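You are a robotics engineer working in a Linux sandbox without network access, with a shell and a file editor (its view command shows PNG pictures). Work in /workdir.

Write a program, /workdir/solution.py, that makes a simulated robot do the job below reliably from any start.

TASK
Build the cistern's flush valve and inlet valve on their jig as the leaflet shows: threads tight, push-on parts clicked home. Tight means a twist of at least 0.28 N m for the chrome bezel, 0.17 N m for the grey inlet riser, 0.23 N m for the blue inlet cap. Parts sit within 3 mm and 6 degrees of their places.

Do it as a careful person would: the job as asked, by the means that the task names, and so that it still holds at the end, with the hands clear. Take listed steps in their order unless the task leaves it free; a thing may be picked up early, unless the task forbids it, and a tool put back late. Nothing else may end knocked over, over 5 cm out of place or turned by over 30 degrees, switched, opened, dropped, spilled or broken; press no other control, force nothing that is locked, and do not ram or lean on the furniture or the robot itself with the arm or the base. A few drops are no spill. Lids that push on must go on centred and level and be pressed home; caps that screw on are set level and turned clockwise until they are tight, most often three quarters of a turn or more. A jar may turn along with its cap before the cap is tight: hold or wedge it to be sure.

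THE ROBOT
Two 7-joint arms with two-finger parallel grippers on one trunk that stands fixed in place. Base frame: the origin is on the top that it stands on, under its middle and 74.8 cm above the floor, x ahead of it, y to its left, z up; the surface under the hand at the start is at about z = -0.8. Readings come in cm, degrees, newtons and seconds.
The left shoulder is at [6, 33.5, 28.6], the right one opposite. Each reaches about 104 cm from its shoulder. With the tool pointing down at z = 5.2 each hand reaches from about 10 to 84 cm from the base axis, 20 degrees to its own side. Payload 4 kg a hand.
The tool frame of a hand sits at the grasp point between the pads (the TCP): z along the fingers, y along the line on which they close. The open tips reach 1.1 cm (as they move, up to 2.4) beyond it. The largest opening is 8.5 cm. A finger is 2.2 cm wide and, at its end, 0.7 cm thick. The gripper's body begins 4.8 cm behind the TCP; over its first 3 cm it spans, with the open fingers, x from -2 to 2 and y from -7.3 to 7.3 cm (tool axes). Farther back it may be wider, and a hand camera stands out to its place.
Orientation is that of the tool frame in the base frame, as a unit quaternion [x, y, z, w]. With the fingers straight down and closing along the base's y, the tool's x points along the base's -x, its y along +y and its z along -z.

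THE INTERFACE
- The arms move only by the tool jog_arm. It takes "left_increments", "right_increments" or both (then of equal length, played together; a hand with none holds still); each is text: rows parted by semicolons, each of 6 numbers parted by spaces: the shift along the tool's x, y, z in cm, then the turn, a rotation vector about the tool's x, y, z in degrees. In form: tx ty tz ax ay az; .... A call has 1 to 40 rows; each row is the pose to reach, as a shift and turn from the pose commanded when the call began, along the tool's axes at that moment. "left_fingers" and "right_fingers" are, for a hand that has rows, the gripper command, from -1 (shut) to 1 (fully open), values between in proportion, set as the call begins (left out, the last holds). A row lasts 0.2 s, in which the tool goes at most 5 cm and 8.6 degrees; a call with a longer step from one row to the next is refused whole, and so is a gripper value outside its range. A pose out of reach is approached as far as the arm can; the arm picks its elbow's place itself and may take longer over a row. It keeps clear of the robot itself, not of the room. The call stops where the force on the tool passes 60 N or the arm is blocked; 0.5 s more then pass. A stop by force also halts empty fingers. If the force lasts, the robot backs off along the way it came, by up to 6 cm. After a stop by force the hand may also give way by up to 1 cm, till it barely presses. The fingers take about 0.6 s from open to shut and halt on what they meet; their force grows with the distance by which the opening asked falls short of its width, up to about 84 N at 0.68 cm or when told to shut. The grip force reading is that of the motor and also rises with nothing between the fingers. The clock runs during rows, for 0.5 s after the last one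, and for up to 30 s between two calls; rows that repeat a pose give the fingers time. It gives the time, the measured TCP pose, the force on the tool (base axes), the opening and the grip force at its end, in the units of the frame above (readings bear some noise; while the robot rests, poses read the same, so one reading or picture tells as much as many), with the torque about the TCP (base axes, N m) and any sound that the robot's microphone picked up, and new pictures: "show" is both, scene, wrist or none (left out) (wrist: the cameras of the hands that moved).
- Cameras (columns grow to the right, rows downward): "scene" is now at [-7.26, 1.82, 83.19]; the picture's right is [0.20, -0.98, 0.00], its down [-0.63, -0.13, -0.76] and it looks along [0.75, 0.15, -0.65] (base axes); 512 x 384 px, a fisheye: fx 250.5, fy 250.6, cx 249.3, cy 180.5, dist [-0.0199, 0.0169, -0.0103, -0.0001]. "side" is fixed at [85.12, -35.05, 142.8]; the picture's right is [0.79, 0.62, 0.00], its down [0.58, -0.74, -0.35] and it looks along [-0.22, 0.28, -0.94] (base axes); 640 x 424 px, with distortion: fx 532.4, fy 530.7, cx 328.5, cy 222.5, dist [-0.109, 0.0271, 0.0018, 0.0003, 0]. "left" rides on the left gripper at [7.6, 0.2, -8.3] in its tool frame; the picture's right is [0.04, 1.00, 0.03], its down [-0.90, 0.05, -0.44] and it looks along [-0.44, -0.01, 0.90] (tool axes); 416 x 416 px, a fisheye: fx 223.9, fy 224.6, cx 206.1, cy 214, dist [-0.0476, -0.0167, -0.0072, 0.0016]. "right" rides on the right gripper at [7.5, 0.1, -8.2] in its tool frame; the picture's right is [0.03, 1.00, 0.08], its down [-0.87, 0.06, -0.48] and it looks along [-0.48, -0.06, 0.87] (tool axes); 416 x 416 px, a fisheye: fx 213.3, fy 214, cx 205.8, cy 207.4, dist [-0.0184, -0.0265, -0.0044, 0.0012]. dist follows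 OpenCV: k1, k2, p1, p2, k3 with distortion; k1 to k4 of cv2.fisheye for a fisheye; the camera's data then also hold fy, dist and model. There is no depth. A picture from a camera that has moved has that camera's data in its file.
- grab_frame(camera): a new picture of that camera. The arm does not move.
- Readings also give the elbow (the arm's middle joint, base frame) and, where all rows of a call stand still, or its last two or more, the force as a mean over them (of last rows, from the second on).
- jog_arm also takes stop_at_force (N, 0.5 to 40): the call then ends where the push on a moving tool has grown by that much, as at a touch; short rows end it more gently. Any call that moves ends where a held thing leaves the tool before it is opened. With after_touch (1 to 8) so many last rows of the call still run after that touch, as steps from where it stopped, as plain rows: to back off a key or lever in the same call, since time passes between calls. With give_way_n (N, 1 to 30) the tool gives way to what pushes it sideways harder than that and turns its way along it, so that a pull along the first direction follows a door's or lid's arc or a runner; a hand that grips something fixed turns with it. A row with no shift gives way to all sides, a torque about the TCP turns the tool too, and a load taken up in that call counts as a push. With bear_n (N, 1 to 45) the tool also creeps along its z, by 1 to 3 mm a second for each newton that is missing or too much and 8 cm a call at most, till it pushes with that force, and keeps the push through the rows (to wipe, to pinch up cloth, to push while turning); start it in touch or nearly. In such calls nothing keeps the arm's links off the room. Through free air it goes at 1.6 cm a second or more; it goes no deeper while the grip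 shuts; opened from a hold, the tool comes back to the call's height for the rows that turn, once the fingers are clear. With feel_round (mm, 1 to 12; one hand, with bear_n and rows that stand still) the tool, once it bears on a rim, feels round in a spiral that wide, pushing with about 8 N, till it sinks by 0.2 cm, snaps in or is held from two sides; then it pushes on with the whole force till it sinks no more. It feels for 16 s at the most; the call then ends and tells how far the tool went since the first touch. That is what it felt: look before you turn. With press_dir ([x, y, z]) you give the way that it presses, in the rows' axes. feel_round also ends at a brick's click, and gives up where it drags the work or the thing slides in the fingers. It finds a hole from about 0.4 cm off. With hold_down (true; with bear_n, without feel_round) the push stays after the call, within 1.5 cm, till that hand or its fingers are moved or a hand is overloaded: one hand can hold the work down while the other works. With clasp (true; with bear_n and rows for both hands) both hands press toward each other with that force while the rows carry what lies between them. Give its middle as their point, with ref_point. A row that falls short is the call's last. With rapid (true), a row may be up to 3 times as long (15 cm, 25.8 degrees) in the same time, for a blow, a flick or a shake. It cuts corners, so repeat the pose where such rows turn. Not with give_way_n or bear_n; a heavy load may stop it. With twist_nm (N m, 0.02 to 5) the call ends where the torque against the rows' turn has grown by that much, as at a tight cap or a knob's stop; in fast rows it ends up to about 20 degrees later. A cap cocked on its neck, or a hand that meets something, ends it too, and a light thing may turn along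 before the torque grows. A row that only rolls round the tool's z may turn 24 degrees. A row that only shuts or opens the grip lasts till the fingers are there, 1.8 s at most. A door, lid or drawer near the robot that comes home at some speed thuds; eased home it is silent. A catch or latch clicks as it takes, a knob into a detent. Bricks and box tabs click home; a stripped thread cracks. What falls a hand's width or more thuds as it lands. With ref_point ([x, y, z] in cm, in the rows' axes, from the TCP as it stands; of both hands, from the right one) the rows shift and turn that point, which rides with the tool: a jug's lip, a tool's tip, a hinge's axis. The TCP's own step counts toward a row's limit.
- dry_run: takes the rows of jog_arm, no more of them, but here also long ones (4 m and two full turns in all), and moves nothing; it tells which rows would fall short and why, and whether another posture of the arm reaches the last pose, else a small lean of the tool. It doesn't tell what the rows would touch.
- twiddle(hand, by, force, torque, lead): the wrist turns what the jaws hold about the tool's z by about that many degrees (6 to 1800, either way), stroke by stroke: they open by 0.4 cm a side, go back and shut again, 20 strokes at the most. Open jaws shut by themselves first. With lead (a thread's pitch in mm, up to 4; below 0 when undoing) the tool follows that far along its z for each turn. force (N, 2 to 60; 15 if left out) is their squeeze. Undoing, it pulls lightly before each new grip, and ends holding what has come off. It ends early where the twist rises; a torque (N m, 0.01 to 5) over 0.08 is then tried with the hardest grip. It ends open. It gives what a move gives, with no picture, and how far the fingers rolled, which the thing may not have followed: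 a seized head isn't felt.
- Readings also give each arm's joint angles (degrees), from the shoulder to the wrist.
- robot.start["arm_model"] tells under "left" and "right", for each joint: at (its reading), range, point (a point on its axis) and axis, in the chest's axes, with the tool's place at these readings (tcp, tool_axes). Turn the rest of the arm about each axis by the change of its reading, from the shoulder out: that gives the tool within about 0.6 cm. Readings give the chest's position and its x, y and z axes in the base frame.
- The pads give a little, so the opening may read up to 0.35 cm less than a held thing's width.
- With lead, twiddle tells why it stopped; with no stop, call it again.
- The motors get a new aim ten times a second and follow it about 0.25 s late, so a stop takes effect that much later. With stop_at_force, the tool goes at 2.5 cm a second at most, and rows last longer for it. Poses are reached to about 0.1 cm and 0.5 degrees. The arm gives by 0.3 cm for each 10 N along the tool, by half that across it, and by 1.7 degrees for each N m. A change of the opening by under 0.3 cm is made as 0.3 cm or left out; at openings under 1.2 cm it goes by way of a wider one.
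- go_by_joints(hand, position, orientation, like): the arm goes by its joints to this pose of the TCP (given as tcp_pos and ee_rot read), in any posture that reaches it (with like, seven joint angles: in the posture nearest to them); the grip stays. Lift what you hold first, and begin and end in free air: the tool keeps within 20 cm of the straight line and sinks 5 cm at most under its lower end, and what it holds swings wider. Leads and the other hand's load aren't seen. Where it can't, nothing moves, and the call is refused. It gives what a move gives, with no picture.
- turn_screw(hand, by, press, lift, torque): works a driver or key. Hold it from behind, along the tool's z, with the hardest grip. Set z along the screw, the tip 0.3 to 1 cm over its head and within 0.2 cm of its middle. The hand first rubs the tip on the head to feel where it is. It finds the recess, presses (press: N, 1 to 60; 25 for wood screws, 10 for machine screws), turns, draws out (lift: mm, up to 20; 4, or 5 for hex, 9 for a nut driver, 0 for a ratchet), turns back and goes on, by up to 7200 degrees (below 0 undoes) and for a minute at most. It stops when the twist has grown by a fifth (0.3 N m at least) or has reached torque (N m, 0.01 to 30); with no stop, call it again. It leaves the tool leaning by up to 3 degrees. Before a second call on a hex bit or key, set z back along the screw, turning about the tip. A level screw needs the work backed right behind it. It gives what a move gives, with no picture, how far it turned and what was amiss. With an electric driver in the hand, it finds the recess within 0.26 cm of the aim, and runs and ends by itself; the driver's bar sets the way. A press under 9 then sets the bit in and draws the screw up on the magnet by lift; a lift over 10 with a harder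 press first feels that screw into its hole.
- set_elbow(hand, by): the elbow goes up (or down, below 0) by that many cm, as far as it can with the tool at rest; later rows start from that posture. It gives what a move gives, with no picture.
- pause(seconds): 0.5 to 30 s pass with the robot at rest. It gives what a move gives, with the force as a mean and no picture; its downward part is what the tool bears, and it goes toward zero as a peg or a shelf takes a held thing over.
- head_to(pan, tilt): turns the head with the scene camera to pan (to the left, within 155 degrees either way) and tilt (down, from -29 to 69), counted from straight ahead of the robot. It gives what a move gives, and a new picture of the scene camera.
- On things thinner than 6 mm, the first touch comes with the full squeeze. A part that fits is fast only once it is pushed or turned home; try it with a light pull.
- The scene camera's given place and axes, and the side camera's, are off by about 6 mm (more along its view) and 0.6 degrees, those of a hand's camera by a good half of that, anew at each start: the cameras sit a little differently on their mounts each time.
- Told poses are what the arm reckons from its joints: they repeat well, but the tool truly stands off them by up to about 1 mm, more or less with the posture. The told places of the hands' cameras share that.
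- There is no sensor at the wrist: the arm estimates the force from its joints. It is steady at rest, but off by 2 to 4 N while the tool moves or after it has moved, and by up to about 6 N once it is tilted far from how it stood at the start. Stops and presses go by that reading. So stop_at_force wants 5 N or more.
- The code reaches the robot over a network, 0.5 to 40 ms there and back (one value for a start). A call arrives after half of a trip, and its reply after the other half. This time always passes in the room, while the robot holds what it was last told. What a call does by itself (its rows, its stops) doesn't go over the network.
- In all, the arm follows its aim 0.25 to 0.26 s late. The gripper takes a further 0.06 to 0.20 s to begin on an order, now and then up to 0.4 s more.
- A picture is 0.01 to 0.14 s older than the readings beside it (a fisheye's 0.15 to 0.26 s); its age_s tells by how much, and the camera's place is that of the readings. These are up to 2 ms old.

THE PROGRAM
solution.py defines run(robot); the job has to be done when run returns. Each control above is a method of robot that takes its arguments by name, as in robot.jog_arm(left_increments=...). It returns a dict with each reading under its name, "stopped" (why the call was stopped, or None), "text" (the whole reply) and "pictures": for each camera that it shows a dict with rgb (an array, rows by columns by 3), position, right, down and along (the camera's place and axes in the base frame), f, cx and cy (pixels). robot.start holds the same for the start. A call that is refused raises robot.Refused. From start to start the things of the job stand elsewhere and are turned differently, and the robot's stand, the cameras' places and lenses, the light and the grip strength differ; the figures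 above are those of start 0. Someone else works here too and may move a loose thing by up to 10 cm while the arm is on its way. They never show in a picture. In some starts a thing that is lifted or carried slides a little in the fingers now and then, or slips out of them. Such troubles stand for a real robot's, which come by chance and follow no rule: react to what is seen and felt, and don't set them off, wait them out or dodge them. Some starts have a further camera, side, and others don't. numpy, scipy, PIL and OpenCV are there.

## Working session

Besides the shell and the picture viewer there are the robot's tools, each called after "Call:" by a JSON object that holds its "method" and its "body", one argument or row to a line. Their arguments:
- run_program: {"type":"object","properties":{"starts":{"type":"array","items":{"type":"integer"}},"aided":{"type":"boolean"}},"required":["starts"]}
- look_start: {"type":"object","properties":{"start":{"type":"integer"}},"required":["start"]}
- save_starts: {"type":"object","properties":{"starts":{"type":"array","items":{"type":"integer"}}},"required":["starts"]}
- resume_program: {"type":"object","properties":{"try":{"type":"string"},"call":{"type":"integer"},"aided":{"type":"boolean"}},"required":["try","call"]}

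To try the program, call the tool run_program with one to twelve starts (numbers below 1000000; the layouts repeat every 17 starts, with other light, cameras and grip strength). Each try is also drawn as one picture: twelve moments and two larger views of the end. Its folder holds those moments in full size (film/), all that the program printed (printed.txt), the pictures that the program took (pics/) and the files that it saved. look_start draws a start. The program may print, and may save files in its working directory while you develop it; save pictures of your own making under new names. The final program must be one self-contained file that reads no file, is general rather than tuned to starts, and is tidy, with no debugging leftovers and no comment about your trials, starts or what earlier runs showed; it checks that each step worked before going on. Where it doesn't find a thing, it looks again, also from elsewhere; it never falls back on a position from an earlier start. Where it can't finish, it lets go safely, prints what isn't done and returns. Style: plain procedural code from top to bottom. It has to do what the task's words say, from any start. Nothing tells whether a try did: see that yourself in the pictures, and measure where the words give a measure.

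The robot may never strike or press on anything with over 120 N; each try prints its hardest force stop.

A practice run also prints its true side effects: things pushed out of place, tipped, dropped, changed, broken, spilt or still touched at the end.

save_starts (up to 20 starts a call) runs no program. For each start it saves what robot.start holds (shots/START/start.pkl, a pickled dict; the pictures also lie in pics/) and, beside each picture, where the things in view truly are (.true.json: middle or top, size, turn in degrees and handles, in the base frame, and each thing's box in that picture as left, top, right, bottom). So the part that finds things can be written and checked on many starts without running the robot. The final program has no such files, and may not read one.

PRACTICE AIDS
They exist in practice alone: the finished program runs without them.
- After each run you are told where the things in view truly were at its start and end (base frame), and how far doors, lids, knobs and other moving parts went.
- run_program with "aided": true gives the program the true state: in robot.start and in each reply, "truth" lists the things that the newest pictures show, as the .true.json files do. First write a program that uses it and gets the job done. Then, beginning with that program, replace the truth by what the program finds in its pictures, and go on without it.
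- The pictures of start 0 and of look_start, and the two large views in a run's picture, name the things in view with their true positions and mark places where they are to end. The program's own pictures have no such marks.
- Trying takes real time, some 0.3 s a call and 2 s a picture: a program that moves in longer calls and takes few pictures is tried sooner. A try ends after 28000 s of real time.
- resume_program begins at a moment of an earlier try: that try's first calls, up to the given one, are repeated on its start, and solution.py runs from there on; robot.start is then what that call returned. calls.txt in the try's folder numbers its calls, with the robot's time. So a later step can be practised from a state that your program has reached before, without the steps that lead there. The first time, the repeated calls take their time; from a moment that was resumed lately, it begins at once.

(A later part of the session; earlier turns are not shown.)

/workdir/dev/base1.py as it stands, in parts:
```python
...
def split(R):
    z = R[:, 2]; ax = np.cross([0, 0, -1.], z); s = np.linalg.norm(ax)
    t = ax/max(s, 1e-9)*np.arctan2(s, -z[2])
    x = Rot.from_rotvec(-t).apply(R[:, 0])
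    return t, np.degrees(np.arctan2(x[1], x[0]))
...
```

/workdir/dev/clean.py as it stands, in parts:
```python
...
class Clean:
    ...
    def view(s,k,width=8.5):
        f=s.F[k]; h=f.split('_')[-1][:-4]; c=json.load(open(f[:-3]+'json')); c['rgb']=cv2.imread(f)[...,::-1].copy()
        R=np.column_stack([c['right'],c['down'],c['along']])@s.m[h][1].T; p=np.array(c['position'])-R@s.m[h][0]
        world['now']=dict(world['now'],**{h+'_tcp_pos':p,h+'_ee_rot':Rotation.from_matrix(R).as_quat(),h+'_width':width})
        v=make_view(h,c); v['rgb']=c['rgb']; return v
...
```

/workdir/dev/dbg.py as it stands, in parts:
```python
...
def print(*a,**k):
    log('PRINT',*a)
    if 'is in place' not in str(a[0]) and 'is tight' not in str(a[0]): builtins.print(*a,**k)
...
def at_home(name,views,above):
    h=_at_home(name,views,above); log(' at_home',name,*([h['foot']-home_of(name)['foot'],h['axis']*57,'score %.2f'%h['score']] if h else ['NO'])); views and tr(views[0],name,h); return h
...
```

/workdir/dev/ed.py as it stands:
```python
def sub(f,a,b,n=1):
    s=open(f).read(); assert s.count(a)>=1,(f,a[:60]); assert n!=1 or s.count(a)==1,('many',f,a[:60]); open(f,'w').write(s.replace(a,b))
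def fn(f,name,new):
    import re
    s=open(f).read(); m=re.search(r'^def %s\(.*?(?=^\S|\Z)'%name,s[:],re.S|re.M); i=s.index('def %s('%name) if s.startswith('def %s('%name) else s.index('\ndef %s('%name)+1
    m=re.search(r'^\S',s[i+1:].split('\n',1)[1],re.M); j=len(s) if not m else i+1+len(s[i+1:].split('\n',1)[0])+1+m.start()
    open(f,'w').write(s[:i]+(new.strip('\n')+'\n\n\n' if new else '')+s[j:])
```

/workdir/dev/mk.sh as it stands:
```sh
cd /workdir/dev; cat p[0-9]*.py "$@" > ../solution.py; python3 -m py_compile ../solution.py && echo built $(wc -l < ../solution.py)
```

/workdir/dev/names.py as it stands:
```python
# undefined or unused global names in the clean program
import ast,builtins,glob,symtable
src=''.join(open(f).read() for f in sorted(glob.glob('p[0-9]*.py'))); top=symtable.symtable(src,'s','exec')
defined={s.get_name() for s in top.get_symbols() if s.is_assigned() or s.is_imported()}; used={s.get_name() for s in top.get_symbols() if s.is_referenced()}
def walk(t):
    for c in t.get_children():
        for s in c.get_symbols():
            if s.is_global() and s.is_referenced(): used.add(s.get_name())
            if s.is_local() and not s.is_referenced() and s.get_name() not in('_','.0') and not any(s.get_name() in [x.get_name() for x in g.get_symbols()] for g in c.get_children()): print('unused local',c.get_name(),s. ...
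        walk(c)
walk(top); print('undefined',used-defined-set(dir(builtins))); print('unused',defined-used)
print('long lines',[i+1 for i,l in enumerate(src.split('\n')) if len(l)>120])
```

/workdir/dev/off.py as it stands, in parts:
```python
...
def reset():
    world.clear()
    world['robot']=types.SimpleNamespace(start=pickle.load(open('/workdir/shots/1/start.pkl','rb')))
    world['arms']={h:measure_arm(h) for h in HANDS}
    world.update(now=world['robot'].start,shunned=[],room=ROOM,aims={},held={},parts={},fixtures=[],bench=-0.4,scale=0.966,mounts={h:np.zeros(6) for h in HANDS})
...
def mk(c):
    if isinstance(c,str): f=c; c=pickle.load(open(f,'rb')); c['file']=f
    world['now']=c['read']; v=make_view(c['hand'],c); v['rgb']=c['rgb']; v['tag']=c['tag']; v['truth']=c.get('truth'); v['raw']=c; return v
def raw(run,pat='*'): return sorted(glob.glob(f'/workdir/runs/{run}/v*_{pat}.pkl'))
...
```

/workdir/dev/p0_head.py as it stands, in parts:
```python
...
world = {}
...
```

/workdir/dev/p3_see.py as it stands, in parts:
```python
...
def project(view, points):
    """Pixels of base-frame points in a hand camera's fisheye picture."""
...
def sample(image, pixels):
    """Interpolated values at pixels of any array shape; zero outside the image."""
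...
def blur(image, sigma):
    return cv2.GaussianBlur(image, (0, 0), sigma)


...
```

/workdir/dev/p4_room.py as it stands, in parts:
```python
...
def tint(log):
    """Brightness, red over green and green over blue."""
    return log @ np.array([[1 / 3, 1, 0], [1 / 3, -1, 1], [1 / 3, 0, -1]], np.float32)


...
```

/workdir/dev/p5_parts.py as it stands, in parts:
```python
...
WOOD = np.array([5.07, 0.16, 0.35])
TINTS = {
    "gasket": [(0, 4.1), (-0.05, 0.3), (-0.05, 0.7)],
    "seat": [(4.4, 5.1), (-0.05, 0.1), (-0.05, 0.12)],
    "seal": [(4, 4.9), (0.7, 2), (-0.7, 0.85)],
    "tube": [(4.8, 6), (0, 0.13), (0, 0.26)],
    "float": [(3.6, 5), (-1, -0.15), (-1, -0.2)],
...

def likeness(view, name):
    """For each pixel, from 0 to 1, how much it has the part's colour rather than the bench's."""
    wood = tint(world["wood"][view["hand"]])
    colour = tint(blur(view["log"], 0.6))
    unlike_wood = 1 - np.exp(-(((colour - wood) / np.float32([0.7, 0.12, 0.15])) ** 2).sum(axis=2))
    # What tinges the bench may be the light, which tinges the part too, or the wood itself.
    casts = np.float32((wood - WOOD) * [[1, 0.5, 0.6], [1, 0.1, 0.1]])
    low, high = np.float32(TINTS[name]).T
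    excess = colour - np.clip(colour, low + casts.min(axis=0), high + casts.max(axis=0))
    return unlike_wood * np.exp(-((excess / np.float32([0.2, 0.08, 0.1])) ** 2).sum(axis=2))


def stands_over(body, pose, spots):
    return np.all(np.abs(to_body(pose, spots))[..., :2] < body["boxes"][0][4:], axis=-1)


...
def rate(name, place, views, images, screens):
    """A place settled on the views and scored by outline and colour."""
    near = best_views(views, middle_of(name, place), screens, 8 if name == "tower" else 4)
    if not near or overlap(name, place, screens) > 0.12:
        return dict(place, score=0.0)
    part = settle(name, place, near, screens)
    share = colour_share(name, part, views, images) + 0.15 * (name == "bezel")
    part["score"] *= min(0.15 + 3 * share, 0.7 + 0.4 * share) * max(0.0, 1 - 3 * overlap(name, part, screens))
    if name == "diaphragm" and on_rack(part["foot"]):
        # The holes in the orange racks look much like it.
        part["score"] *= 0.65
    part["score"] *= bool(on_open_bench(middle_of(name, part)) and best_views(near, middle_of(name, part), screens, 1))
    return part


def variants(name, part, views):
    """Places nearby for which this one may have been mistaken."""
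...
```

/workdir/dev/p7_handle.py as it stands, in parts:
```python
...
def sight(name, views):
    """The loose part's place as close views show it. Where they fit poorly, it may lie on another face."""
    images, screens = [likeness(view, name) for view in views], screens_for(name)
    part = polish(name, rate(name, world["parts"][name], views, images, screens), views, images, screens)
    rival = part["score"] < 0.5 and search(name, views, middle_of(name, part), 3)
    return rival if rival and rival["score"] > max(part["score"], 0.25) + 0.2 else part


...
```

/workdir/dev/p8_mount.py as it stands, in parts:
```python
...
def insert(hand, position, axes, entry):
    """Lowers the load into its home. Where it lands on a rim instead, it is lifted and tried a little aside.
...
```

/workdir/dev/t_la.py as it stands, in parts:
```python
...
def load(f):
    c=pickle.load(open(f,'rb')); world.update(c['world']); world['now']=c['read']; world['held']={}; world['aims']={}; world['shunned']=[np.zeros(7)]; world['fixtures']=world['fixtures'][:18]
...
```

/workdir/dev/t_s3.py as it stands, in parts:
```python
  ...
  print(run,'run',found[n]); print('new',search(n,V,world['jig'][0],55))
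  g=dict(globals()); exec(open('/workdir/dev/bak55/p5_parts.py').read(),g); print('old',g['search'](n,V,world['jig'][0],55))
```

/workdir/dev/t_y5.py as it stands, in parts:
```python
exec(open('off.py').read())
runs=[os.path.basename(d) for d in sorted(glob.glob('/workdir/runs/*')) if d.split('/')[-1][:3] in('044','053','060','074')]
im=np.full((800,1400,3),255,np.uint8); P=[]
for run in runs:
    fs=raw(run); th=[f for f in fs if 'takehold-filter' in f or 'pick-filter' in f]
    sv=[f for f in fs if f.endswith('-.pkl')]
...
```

View /tmp/t.png

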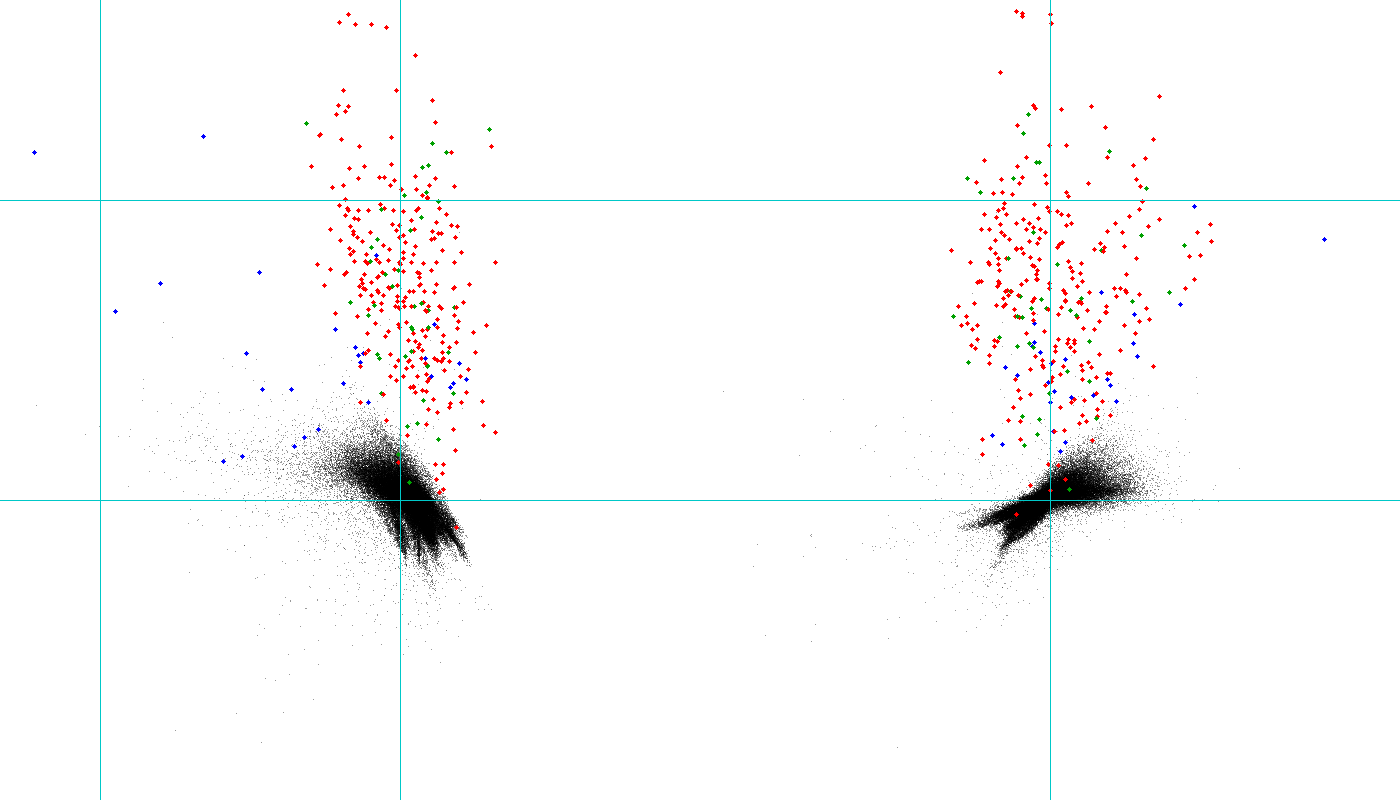

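```bash
cd /workdir/dev; export OMP_NUM_THREADS=1 OPENBLAS_NUM_THREADS=1; cat /tmp/a0.txt /tmp/a1.txt > /tmp/old.txt; python3 - <<'E'
exec(open('ed.py').read())
sub('p5_parts.py','''    # What tinges the bench may be''','''    if name == "filter":
        # In the shade the bench looks yellower, too, but darker with it.
        red, _, blue = np.moveaxis(blur(view["log"], 0.6) - world["wood"][view["hand"]], 2, 0)
        unlike_wood *= np.clip((red - blue + np.maximum(red, -0.2)) / 0.3, 0, 1)
    # What tinges the bench may be''')
E
cat > t_y6.py <<'E'
exec(open('off.py').read())
new=likeness
src=open('bak74/p5_parts.py').read(); i=src.index('def likeness'); exec(src[i:src.index('def stands_over')]); old=likeness
runs=[os.path.basename(d) for d in sorted(glob.glob('/workdir/runs/*')) if d.split('/')[-1][:3] in('033','040','044','053','056','060','074')]
A=[];B=[]
for run in runs:
    fs=raw(run); th=[f for f in fs if 'takehold-filter' in f or 'pick-filter' in f]; pi=[f for f in fs if 'putin-filter' in f]
    if not th or not pi: continue
    r=[]
    for f in th:
        reset(); c=pickle.load(open(f,'rb')); world.update(c['world']); world['shunned']=[]
        if world['held']: continue
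        v=mk(c); r=[]
        for likeness in (old,new): r.append(sight('filter',[v])['score'])
        A.append((r[1],r[0],run,os.path.basename(f)[:4]))
    reset(); c=pickle.load(open(pi[-1],'rb')); world.update(c['world']); v=mk(c); r=[]
    for likeness in (old,new):
        h=at_home('filter',[v],0); r.append(h['score'] if h else 0)
    B.append((r[1],r[0],run))
for a in sorted(A)[:10]: print('sight %.2f (old %.2f) %s %s'%a)
for a in sorted(B)[:10]: print('home %.2f (old %.2f) %s'%a)
E
python3 t_y6.py
```

```text
sight 0.01 (old 0.01) 040_start1006 v163
sight 0.01 (old 0.02) 033_start202 v081
sight 0.02 (old 0.14) 040_start1006 v137
sight 0.03 (old 0.06) 074_start1069 v104
sight 0.03 (old 0.12) 040_start1006 v124
sight 0.11 (old 0.18) 040_start1006 v150
sight 0.16 (old 0.34) 053_start1035 v021
sight 0.22 (old 0.29) 040_start1006 v113
sight 0.36 (old 0.36) 044_start1016 v104
sight 0.41 (old 0.41) 053_start1032 v089
home 0.00 (old 0.00) 040_start1006
home 0.47 (old 0.47) 040_start1003
home 0.49 (old 0.49) 053_start1032
home 0.50 (old 0.50) 040_start1005
home 0.50 (old 0.50) 060_start1060
home 0.50 (old 0.50) 040_start1008
home 0.50 (old 0.50) 053_start1035
home 0.51 (old 0.51) 044_start1024
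home 0.51 (old 0.51) 074_start1069
home 0.52 (old 0.52) 044_start1025
```

```bash
cd /workdir/dev; export OMP_NUM_THREADS=1 OPENBLAS_NUM_THREADS=1; (timeout 560 python3 t_y4.py 0 > /tmp/a0.txt 2>&1 &  timeout 560 python3 t_y4.py 1 > /tmp/a1.txt 2>&1; wait); cat /tmp/a0.txt /tmp/a1.txt | sort -k2,2 -k5,5 | cut -c1-130 | head -18; cat /tmp/a0.txt /tmp/a1.txt | wc -l;  cat /tmp/a0.txt /tmp/a1.txt | grep -v "err 0"
```

```text
074_start1033 ax0.2 z0.6 true 0.27/0.86 | false up 0.22/0.03 ly 0.28/0.02 dn 0.21/0.02 | err 16.0 wood 0.20 0.22
053_start1033 ax0.2 z0.6 true 0.30/0.84 | false up 0.22/0.01 ly 0.29/0.02 dn 0.21/0.02 | err 0.0 wood 0.20 0.22
033_start200 ax0.2 z0.6 true 0.32/0.68 | false up 0.21/0.26 ly   -   dn 0.24/0.35 | err 0.6 wood 0.22 0.29
074_start1067 ax0.2 z0.6 true 0.32/0.85 | false up 0.23/0.00 ly 0.29/0.25 dn 0.27/0.09 | err 0.3 wood 0.67 0.51
044_start1016 ax0.2 z0.6 true 0.35/0.85 | false up   -   ly   -   dn   -   | err 0.1 wood 0.33 0.30
053_start1035 ax1.0 z0.8 true 0.26/0.02 | false up 0.19/0.00 ly 0.34/0.00 dn 0.22/0.36 | err 50.6 wood 0.58 0.66
044_start1026 ax1.0 z0.0 true 0.33/0.00 | false up   -   ly   -   dn 0.15/0.19 | err 0.1 wood 0.36 0.30
033_start194 ax1.0 z0.0 true 0.34/0.00 | false up   -   ly   -   dn   -   | err 0.1 wood 0.33 0.36
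033_start193 ax1.0 z0.0 true 0.37/0.05 | false up 0.18/0.01 ly 0.26/0.17 dn   -   | err 0.0 wood 0.43 0.38
053_start1030 ax1.0 z-0.0 true 0.37/0.11 | false up   -   ly 0.25/0.00 dn 0.19/0.00 | err 0.3 wood 0.43 0.59
074_start1030 ax1.0 z-0.0 true 0.37/0.11 | false up 0.17/0.00 ly 0.29/0.00 dn 0.17/0.01 | err 0.2 wood 0.42 0.58
040_start1013 ax1.0 z-0.0 true 0.37/0.12 | false up 0.28/0.00 ly   -   dn 0.25/0.01 | err 0.0 wood 0.28 0.20
060_start1060 ax1.0 z0.0 true 0.38/0.00 | false up 0.18/0.01 ly   -   dn   -   | err 0.0 wood 0.25 0.35
060_start1061 ax1.0 z-0.0 true 0.40/0.00 | false up   -   ly   -   dn   -   | err 0.1 wood 0.42 0.39
074_start1060 ax1.0 z-0.0 true 0.40/0.01 | false up 0.19/0.04 ly 0.22/0.34 dn 0.18/0.05 | err 0.0 wood 0.25 0.34
053_start1027 ax1.0 z0.0 true 0.41/0.00 | false up 0.16/0.00 ly   -   dn   -   | err 0.0 wood 0.43 0.58
044_start1023 ax1.0 z-0.0 true 0.41/0.12 | false up 0.25/0.18 ly 0.34/0.02 dn   -   | err 0.0 wood 0.32 0.30
040_start1009 ax1.0 z-0.0 true 0.42/0.00 | false up 0.22/0.01 ly 0.27/0.05 dn 0.19/0.03 | err 0.0 wood 0.33 0.27
70
053_start1035 ax1.0 z0.8 true 0.26/0.02 | false up 0.19/0.00 ly 0.34/0.00 dn 0.22/0.36 | err 50.6 wood 0.58 0.66
074_start1033 ax0.2 z0.6 true 0.27/0.86 | false up 0.22/0.03 ly 0.28/0.02 dn 0.21/0.02 | err 16.0 wood 0.20 0.22
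```

```bash
cd /workdir/dev; export OMP_NUM_THREADS=1 OPENBLAS_NUM_THREADS=1; cp bak74/p5_parts.py .; python3 - <<'E'
exec(open('ed.py').read())
fn('p5_parts.py','likeness','''def likeness(view, name, points=None):
    """For each pixel, or each of these points, from 0 to 1: how much it has the part's colour, not the bench's."""
    log = blur(view["log"], 0.6) if points is None else sample(view["log"], project(view, points))
    wood, colour = tint(world["wood"][view["hand"]]), tint(log)
    unlike_wood = 1 - np.exp(-(((colour - wood) / np.float32([0.7, 0.12, 0.15])) ** 2).sum(axis=-1))
    if name == "filter":
        # In the shade the bench looks yellower, too, but darker with it.
        red, _, blue = np.moveaxis(log - world["wood"][view["hand"]], -1, 0)
        unlike_wood *= np.clip((red - blue + np.maximum(red, -0.3) + 0.1) / 0.25, 0, 1)
    # What tinges the bench may be the light, which tinges the part too, or the wood itself.
    casts = np.float32((wood - WOOD) * [[1, 0.5, 0.6], [1, 0.1, 0.1]])
    low, high = np.float32(TINTS[name]).T
    excess = colour - np.clip(colour, low + casts.min(axis=0), high + casts.max(axis=0))
    return unlike_wood * np.exp(-((excess / np.float32([0.2, 0.08, 0.1])) ** 2).sum(axis=-1))
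''')
sub('p5_parts.py','''        part["score"] *= 0.65
''','''        part["score"] *= 0.65
    if name == "filter" and part["axis"][2] < 0.9:
        # Unless it stands, it shows its stem, which is as grey as the bezel.
        stem = part["foot"] + np.outer((0.2, 0.5, 0.8), part["axis"])
        part["score"] *= 0.6 + 0.8 * np.mean([likeness(view, "bezel", stem) for view in near])
''')
E
python3 t_y6.py
```

```text
Traceback (most recent call last):
  File "/workdir/dev/t_y6.py", line 14, in <module>
    for likeness in (old,new): r.append(sight('filter',[v])['score'])
                                        ~~~~~^^^^^^^^^^^^^^
  File "/workdir/dev/p7_handle.py", line 45, in sight
    part = polish(name, rate(name, world["parts"][name], views, images, screens), views, images, screens)
                        ~~~~^^^^^^^^^^^^^^^^^^^^^^^^^^^^^^^^^^^^^^^^^^^^^^^^^^^^
  File "/workdir/dev/p5_parts.py", line 221, in rate
    part["score"] *= 0.6 + 0.8 * np.mean([likeness(view, "bezel", stem) for view in near])
                                          ~~~~~~~~^^^^^^^^^^^^^^^^^^^^^
TypeError: likeness() takes 2 positional arguments but 3 were given
```

```bash
cd /workdir/dev; export OMP_NUM_THREADS=1 OPENBLAS_NUM_THREADS=1; (timeout 560 python3 t_y4.py 0 > /tmp/a0.txt 2>&1 &  timeout 560 python3 t_y4.py 1 > /tmp/a1.txt 2>&1; wait); cat /tmp/a0.txt /tmp/a1.txt | sort -k2,2 -k5,5 | cut -c1-130 | head -18; cat /tmp/a0.txt /tmp/a1.txt | wc -l;  cat /tmp/a0.txt /tmp/a1.txt | grep -v "err 0"
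```

```text
074_start1033 ax0.2 z0.6 true 0.36/0.85 | false up 0.22/0.03 ly 0.17/0.02 dn 0.22/0.39 | err 0.2 wood 0.20 0.22
053_start1033 ax0.2 z0.6 true 0.38/0.83 | false up 0.22/0.23 ly 0.17/0.02 dn 0.21/0.40 | err 0.1 wood 0.20 0.22
033_start200 ax0.2 z0.6 true 0.42/0.67 | false up 0.21/0.26 ly   -   dn 0.16/0.39 | err 0.7 wood 0.22 0.29
074_start1067 ax0.2 z0.6 true 0.46/0.85 | false up 0.23/0.00 ly   -   dn 0.17/0.09 | err 0.3 wood 0.67 0.51
044_start1016 ax0.2 z0.6 true 0.50/0.85 | false up   -   ly   -   dn   -   | err 0.1 wood 0.33 0.30
044_start1026 ax1.0 z0.0 true 0.33/0.00 | false up 0.15/0.04 ly   -   dn   -   | err 0.1 wood 0.36 0.30
033_start194 ax1.0 z0.0 true 0.34/0.00 | false up   -   ly   -   dn   -   | err 0.1 wood 0.33 0.36
053_start1030 ax1.0 z-0.0 true 0.37/0.11 | false up 0.16/0.00 ly 0.16/0.03 dn 0.22/0.56 | err 0.3 wood 0.43 0.59
074_start1030 ax1.0 z-0.0 true 0.37/0.11 | false up 0.19/0.00 ly 0.16/0.03 dn 0.17/0.39 | err 0.2 wood 0.42 0.58
040_start1013 ax1.0 z-0.0 true 0.37/0.12 | false up 0.28/0.00 ly   -   dn 0.16/0.01 | err 0.0 wood 0.28 0.20
060_start1060 ax1.0 z0.0 true 0.38/0.00 | false up 0.18/0.01 ly 0.23/0.40 dn   -   | err 0.0 wood 0.25 0.35
033_start193 ax1.0 z0.0 true 0.38/0.05 | false up 0.18/0.01 ly 0.15/0.15 dn   -   | err 0.0 wood 0.43 0.38
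053_start1035 ax1.0 z0.8 true 0.39/0.02 | false up 0.19/0.00 ly 0.22/0.00 dn 0.18/0.37 | err 0.0 wood 0.58 0.66
060_start1061 ax1.0 z-0.0 true 0.40/0.00 | false up 0.16/0.01 ly   -   dn   -   | err 0.1 wood 0.42 0.39
074_start1060 ax1.0 z-0.0 true 0.40/0.01 | false up 0.19/0.04 ly 0.30/0.74 dn 0.19/0.26 | err 0.0 wood 0.25 0.34
053_start1027 ax1.0 z0.0 true 0.41/0.00 | false up 0.19/0.00 ly 0.16/0.00 dn 0.18/0.25 | err 0.0 wood 0.43 0.58
040_start1009 ax1.0 z-0.0 true 0.42/0.00 | false up 0.22/0.01 ly 0.19/0.28 dn   -   | err 0.0 wood 0.33 0.27
044_start1023 ax1.0 z-0.0 true 0.42/0.12 | false up 0.25/0.18 ly 0.18/0.02 dn   -   | err 0.0 wood 0.32 0.30
70
```

```bash
cd /workdir/dev; export OMP_NUM_THREADS=1 OPENBLAS_NUM_THREADS=1; sed -i 's/; old=likeness$/; old=new/' t_y6.py; python3 t_y6.py | cut -c1-12,22-; cat /tmp/a0.txt /tmp/a1.txt | python3 -c "
import sys,re
r=[]
for l in sys.stdin:
    s=[float(x) for x in re.findall(r'(\d\.\d\d)/',l)]; r.append((round(s[0]-max(s[1:]+[0.15]),2),l.split()[0]))
print(sorted(r)[:6])"; sh mk.sh; python3 names.py | tail -3; wc -l ../solution.py; grep -n "pickle\|open(\|log(" ../solution.py | head; diff <(cat bak74/p[0-9]*.py) ../solution.py
```

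```text
sight 0.01 ( 040_start1006 v163
sight 0.01 ( 033_start202 v081
sight 0.03 ( 040_start1006 v124
sight 0.04 ( 040_start1006 v137
sight 0.04 ( 074_start1069 v104
sight 0.07 ( 040_start1006 v150
sight 0.13 ( 040_start1006 v113
sight 0.26 ( 044_start1016 v104
sight 0.29 ( 053_start1035 v021
sight 0.33 ( 060_start1052 v101
home 0.00 (o040_start1006
home 0.47 (o040_start1003
home 0.49 (o053_start1032
home 0.50 (o040_start1005
home 0.50 (o060_start1060
home 0.50 (o040_start1008
home 0.50 (o053_start1035
home 0.51 (o044_start1024
home 0.51 (o074_start1069
home 0.52 (o044_start1025
[(0.09, '040_start1013'), (0.1, '074_start1060'), (0.14, '060_start1054'), (0.14, '074_start1033'), (0.15, '053_start1030'), (0.15, '060_start1060')]
built 2298
undefined set()
unused {'run'}
long lines []
2298 ../solution.py
580:    log = np.log(picture["rgb"].astype(np.float32) + 12.0)
1089,1093c1089,1097
< def likeness(view, name):
<     """For each pixel, from 0 to 1, how much it has the part's colour rather than the bench's."""
<     wood = tint(world["wood"][view["hand"]])
<     colour = tint(blur(view["log"], 0.6))
<     unlike_wood = 1 - np.exp(-(((colour - wood) / np.float32([0.7, 0.12, 0.15])) ** 2).sum(axis=2))
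---
> def likeness(view, name, points=None):
>     """For each pixel, or each of these points, from 0 to 1: how much it has the part's colour, not the bench's."""
>     log = blur(view["log"], 0.6) if points is None else sample(view["log"], project(view, points))
>     wood, colour = tint(world["wood"][view["hand"]]), tint(log)
>     unlike_wood = 1 - np.exp(-(((colour - wood) / np.float32([0.7, 0.12, 0.15])) ** 2).sum(axis=-1))
>     if name == "filter":
>         # In the shade the bench looks yellower, too, but darker with it.
>         red, _, blue = np.moveaxis(log - world["wood"][view["hand"]], -1, 0)
>         unlike_wood *= np.clip((red - blue + np.maximum(red, -0.3) + 0.1) / 0.25, 0, 1)
1098c1102
<     return unlike_wood * np.exp(-((excess / np.float32([0.2, 0.08, 0.1])) ** 2).sum(axis=2))
---
>     return unlike_wood * np.exp(-((excess / np.float32([0.2, 0.08, 0.1])) ** 2).sum(axis=-1))
1237a1242,1245
>     if name == "filter" and part["axis"][2] < 0.9:
>         # Unless it stands, it shows its stem, which is as grey as the bezel.
>         stem = part["foot"] + np.outer((0.2, 0.5, 0.8), part["axis"])
>         part["score"] *= 0.6 + 0.8 * np.mean([likeness(view, "bezel", stem) for view in near])
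1691c1699,1702
<     """Puts the load on a free spot of the bench, its axis so far from upright."""
---
>     """Puts the load on a free spot of the bench, its axis so far from upright.
> 
>     All the way down the hand feels for the bench, which a load that has slid in the fingers meets early.
>     """
1700c1711
<     glide(hand, down["position"] + 2.0 * UP, down["axes"], step=1.5)
---
>     lower(hand, down["position"] + 2.0 * UP, down["axes"])
1707c1718
<     glide(hand, position + 0.9 * UP, axes)
---
>     lower(hand, position + 0.9 * UP, axes)
```

```bash
cd /workdir/dev; export OMP_NUM_THREADS=1 OPENBLAS_NUM_THREADS=1; python3 - <<'E'
exec(open('ed.py').read())
sub('p5_parts.py','''    if name == "filter" and part["axis"][2] < 0.9:
        # Unless it stands, it shows its stem, which is as grey as the bezel.''','''    if name == "filter" and part["axis"][2] < 0.9 and len(views) > 1:
        # Unless it stands, it shows its stem from most sides, and that is as grey as the bezel.''')
E
sh mk.sh; python3 names.py | tail -3; python3 -c "import sys; sys.path.insert(0,'..'); import solution; print('imports')"; timeout 100 python3 t_y6.py | cut -c1-11,22- | sed -n 7,12p
```

```text
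built 2298
undefined set()
unused {'run'}
long lines []
imports
sight 0.22  040_start1006 v113
sight 0.29  053_start1035 v021
sight 0.36  044_start1016 v104
sight 0.41  053_start1032 v089
home 0.00 (040_start1006
home 0.47 (040_start1003
```

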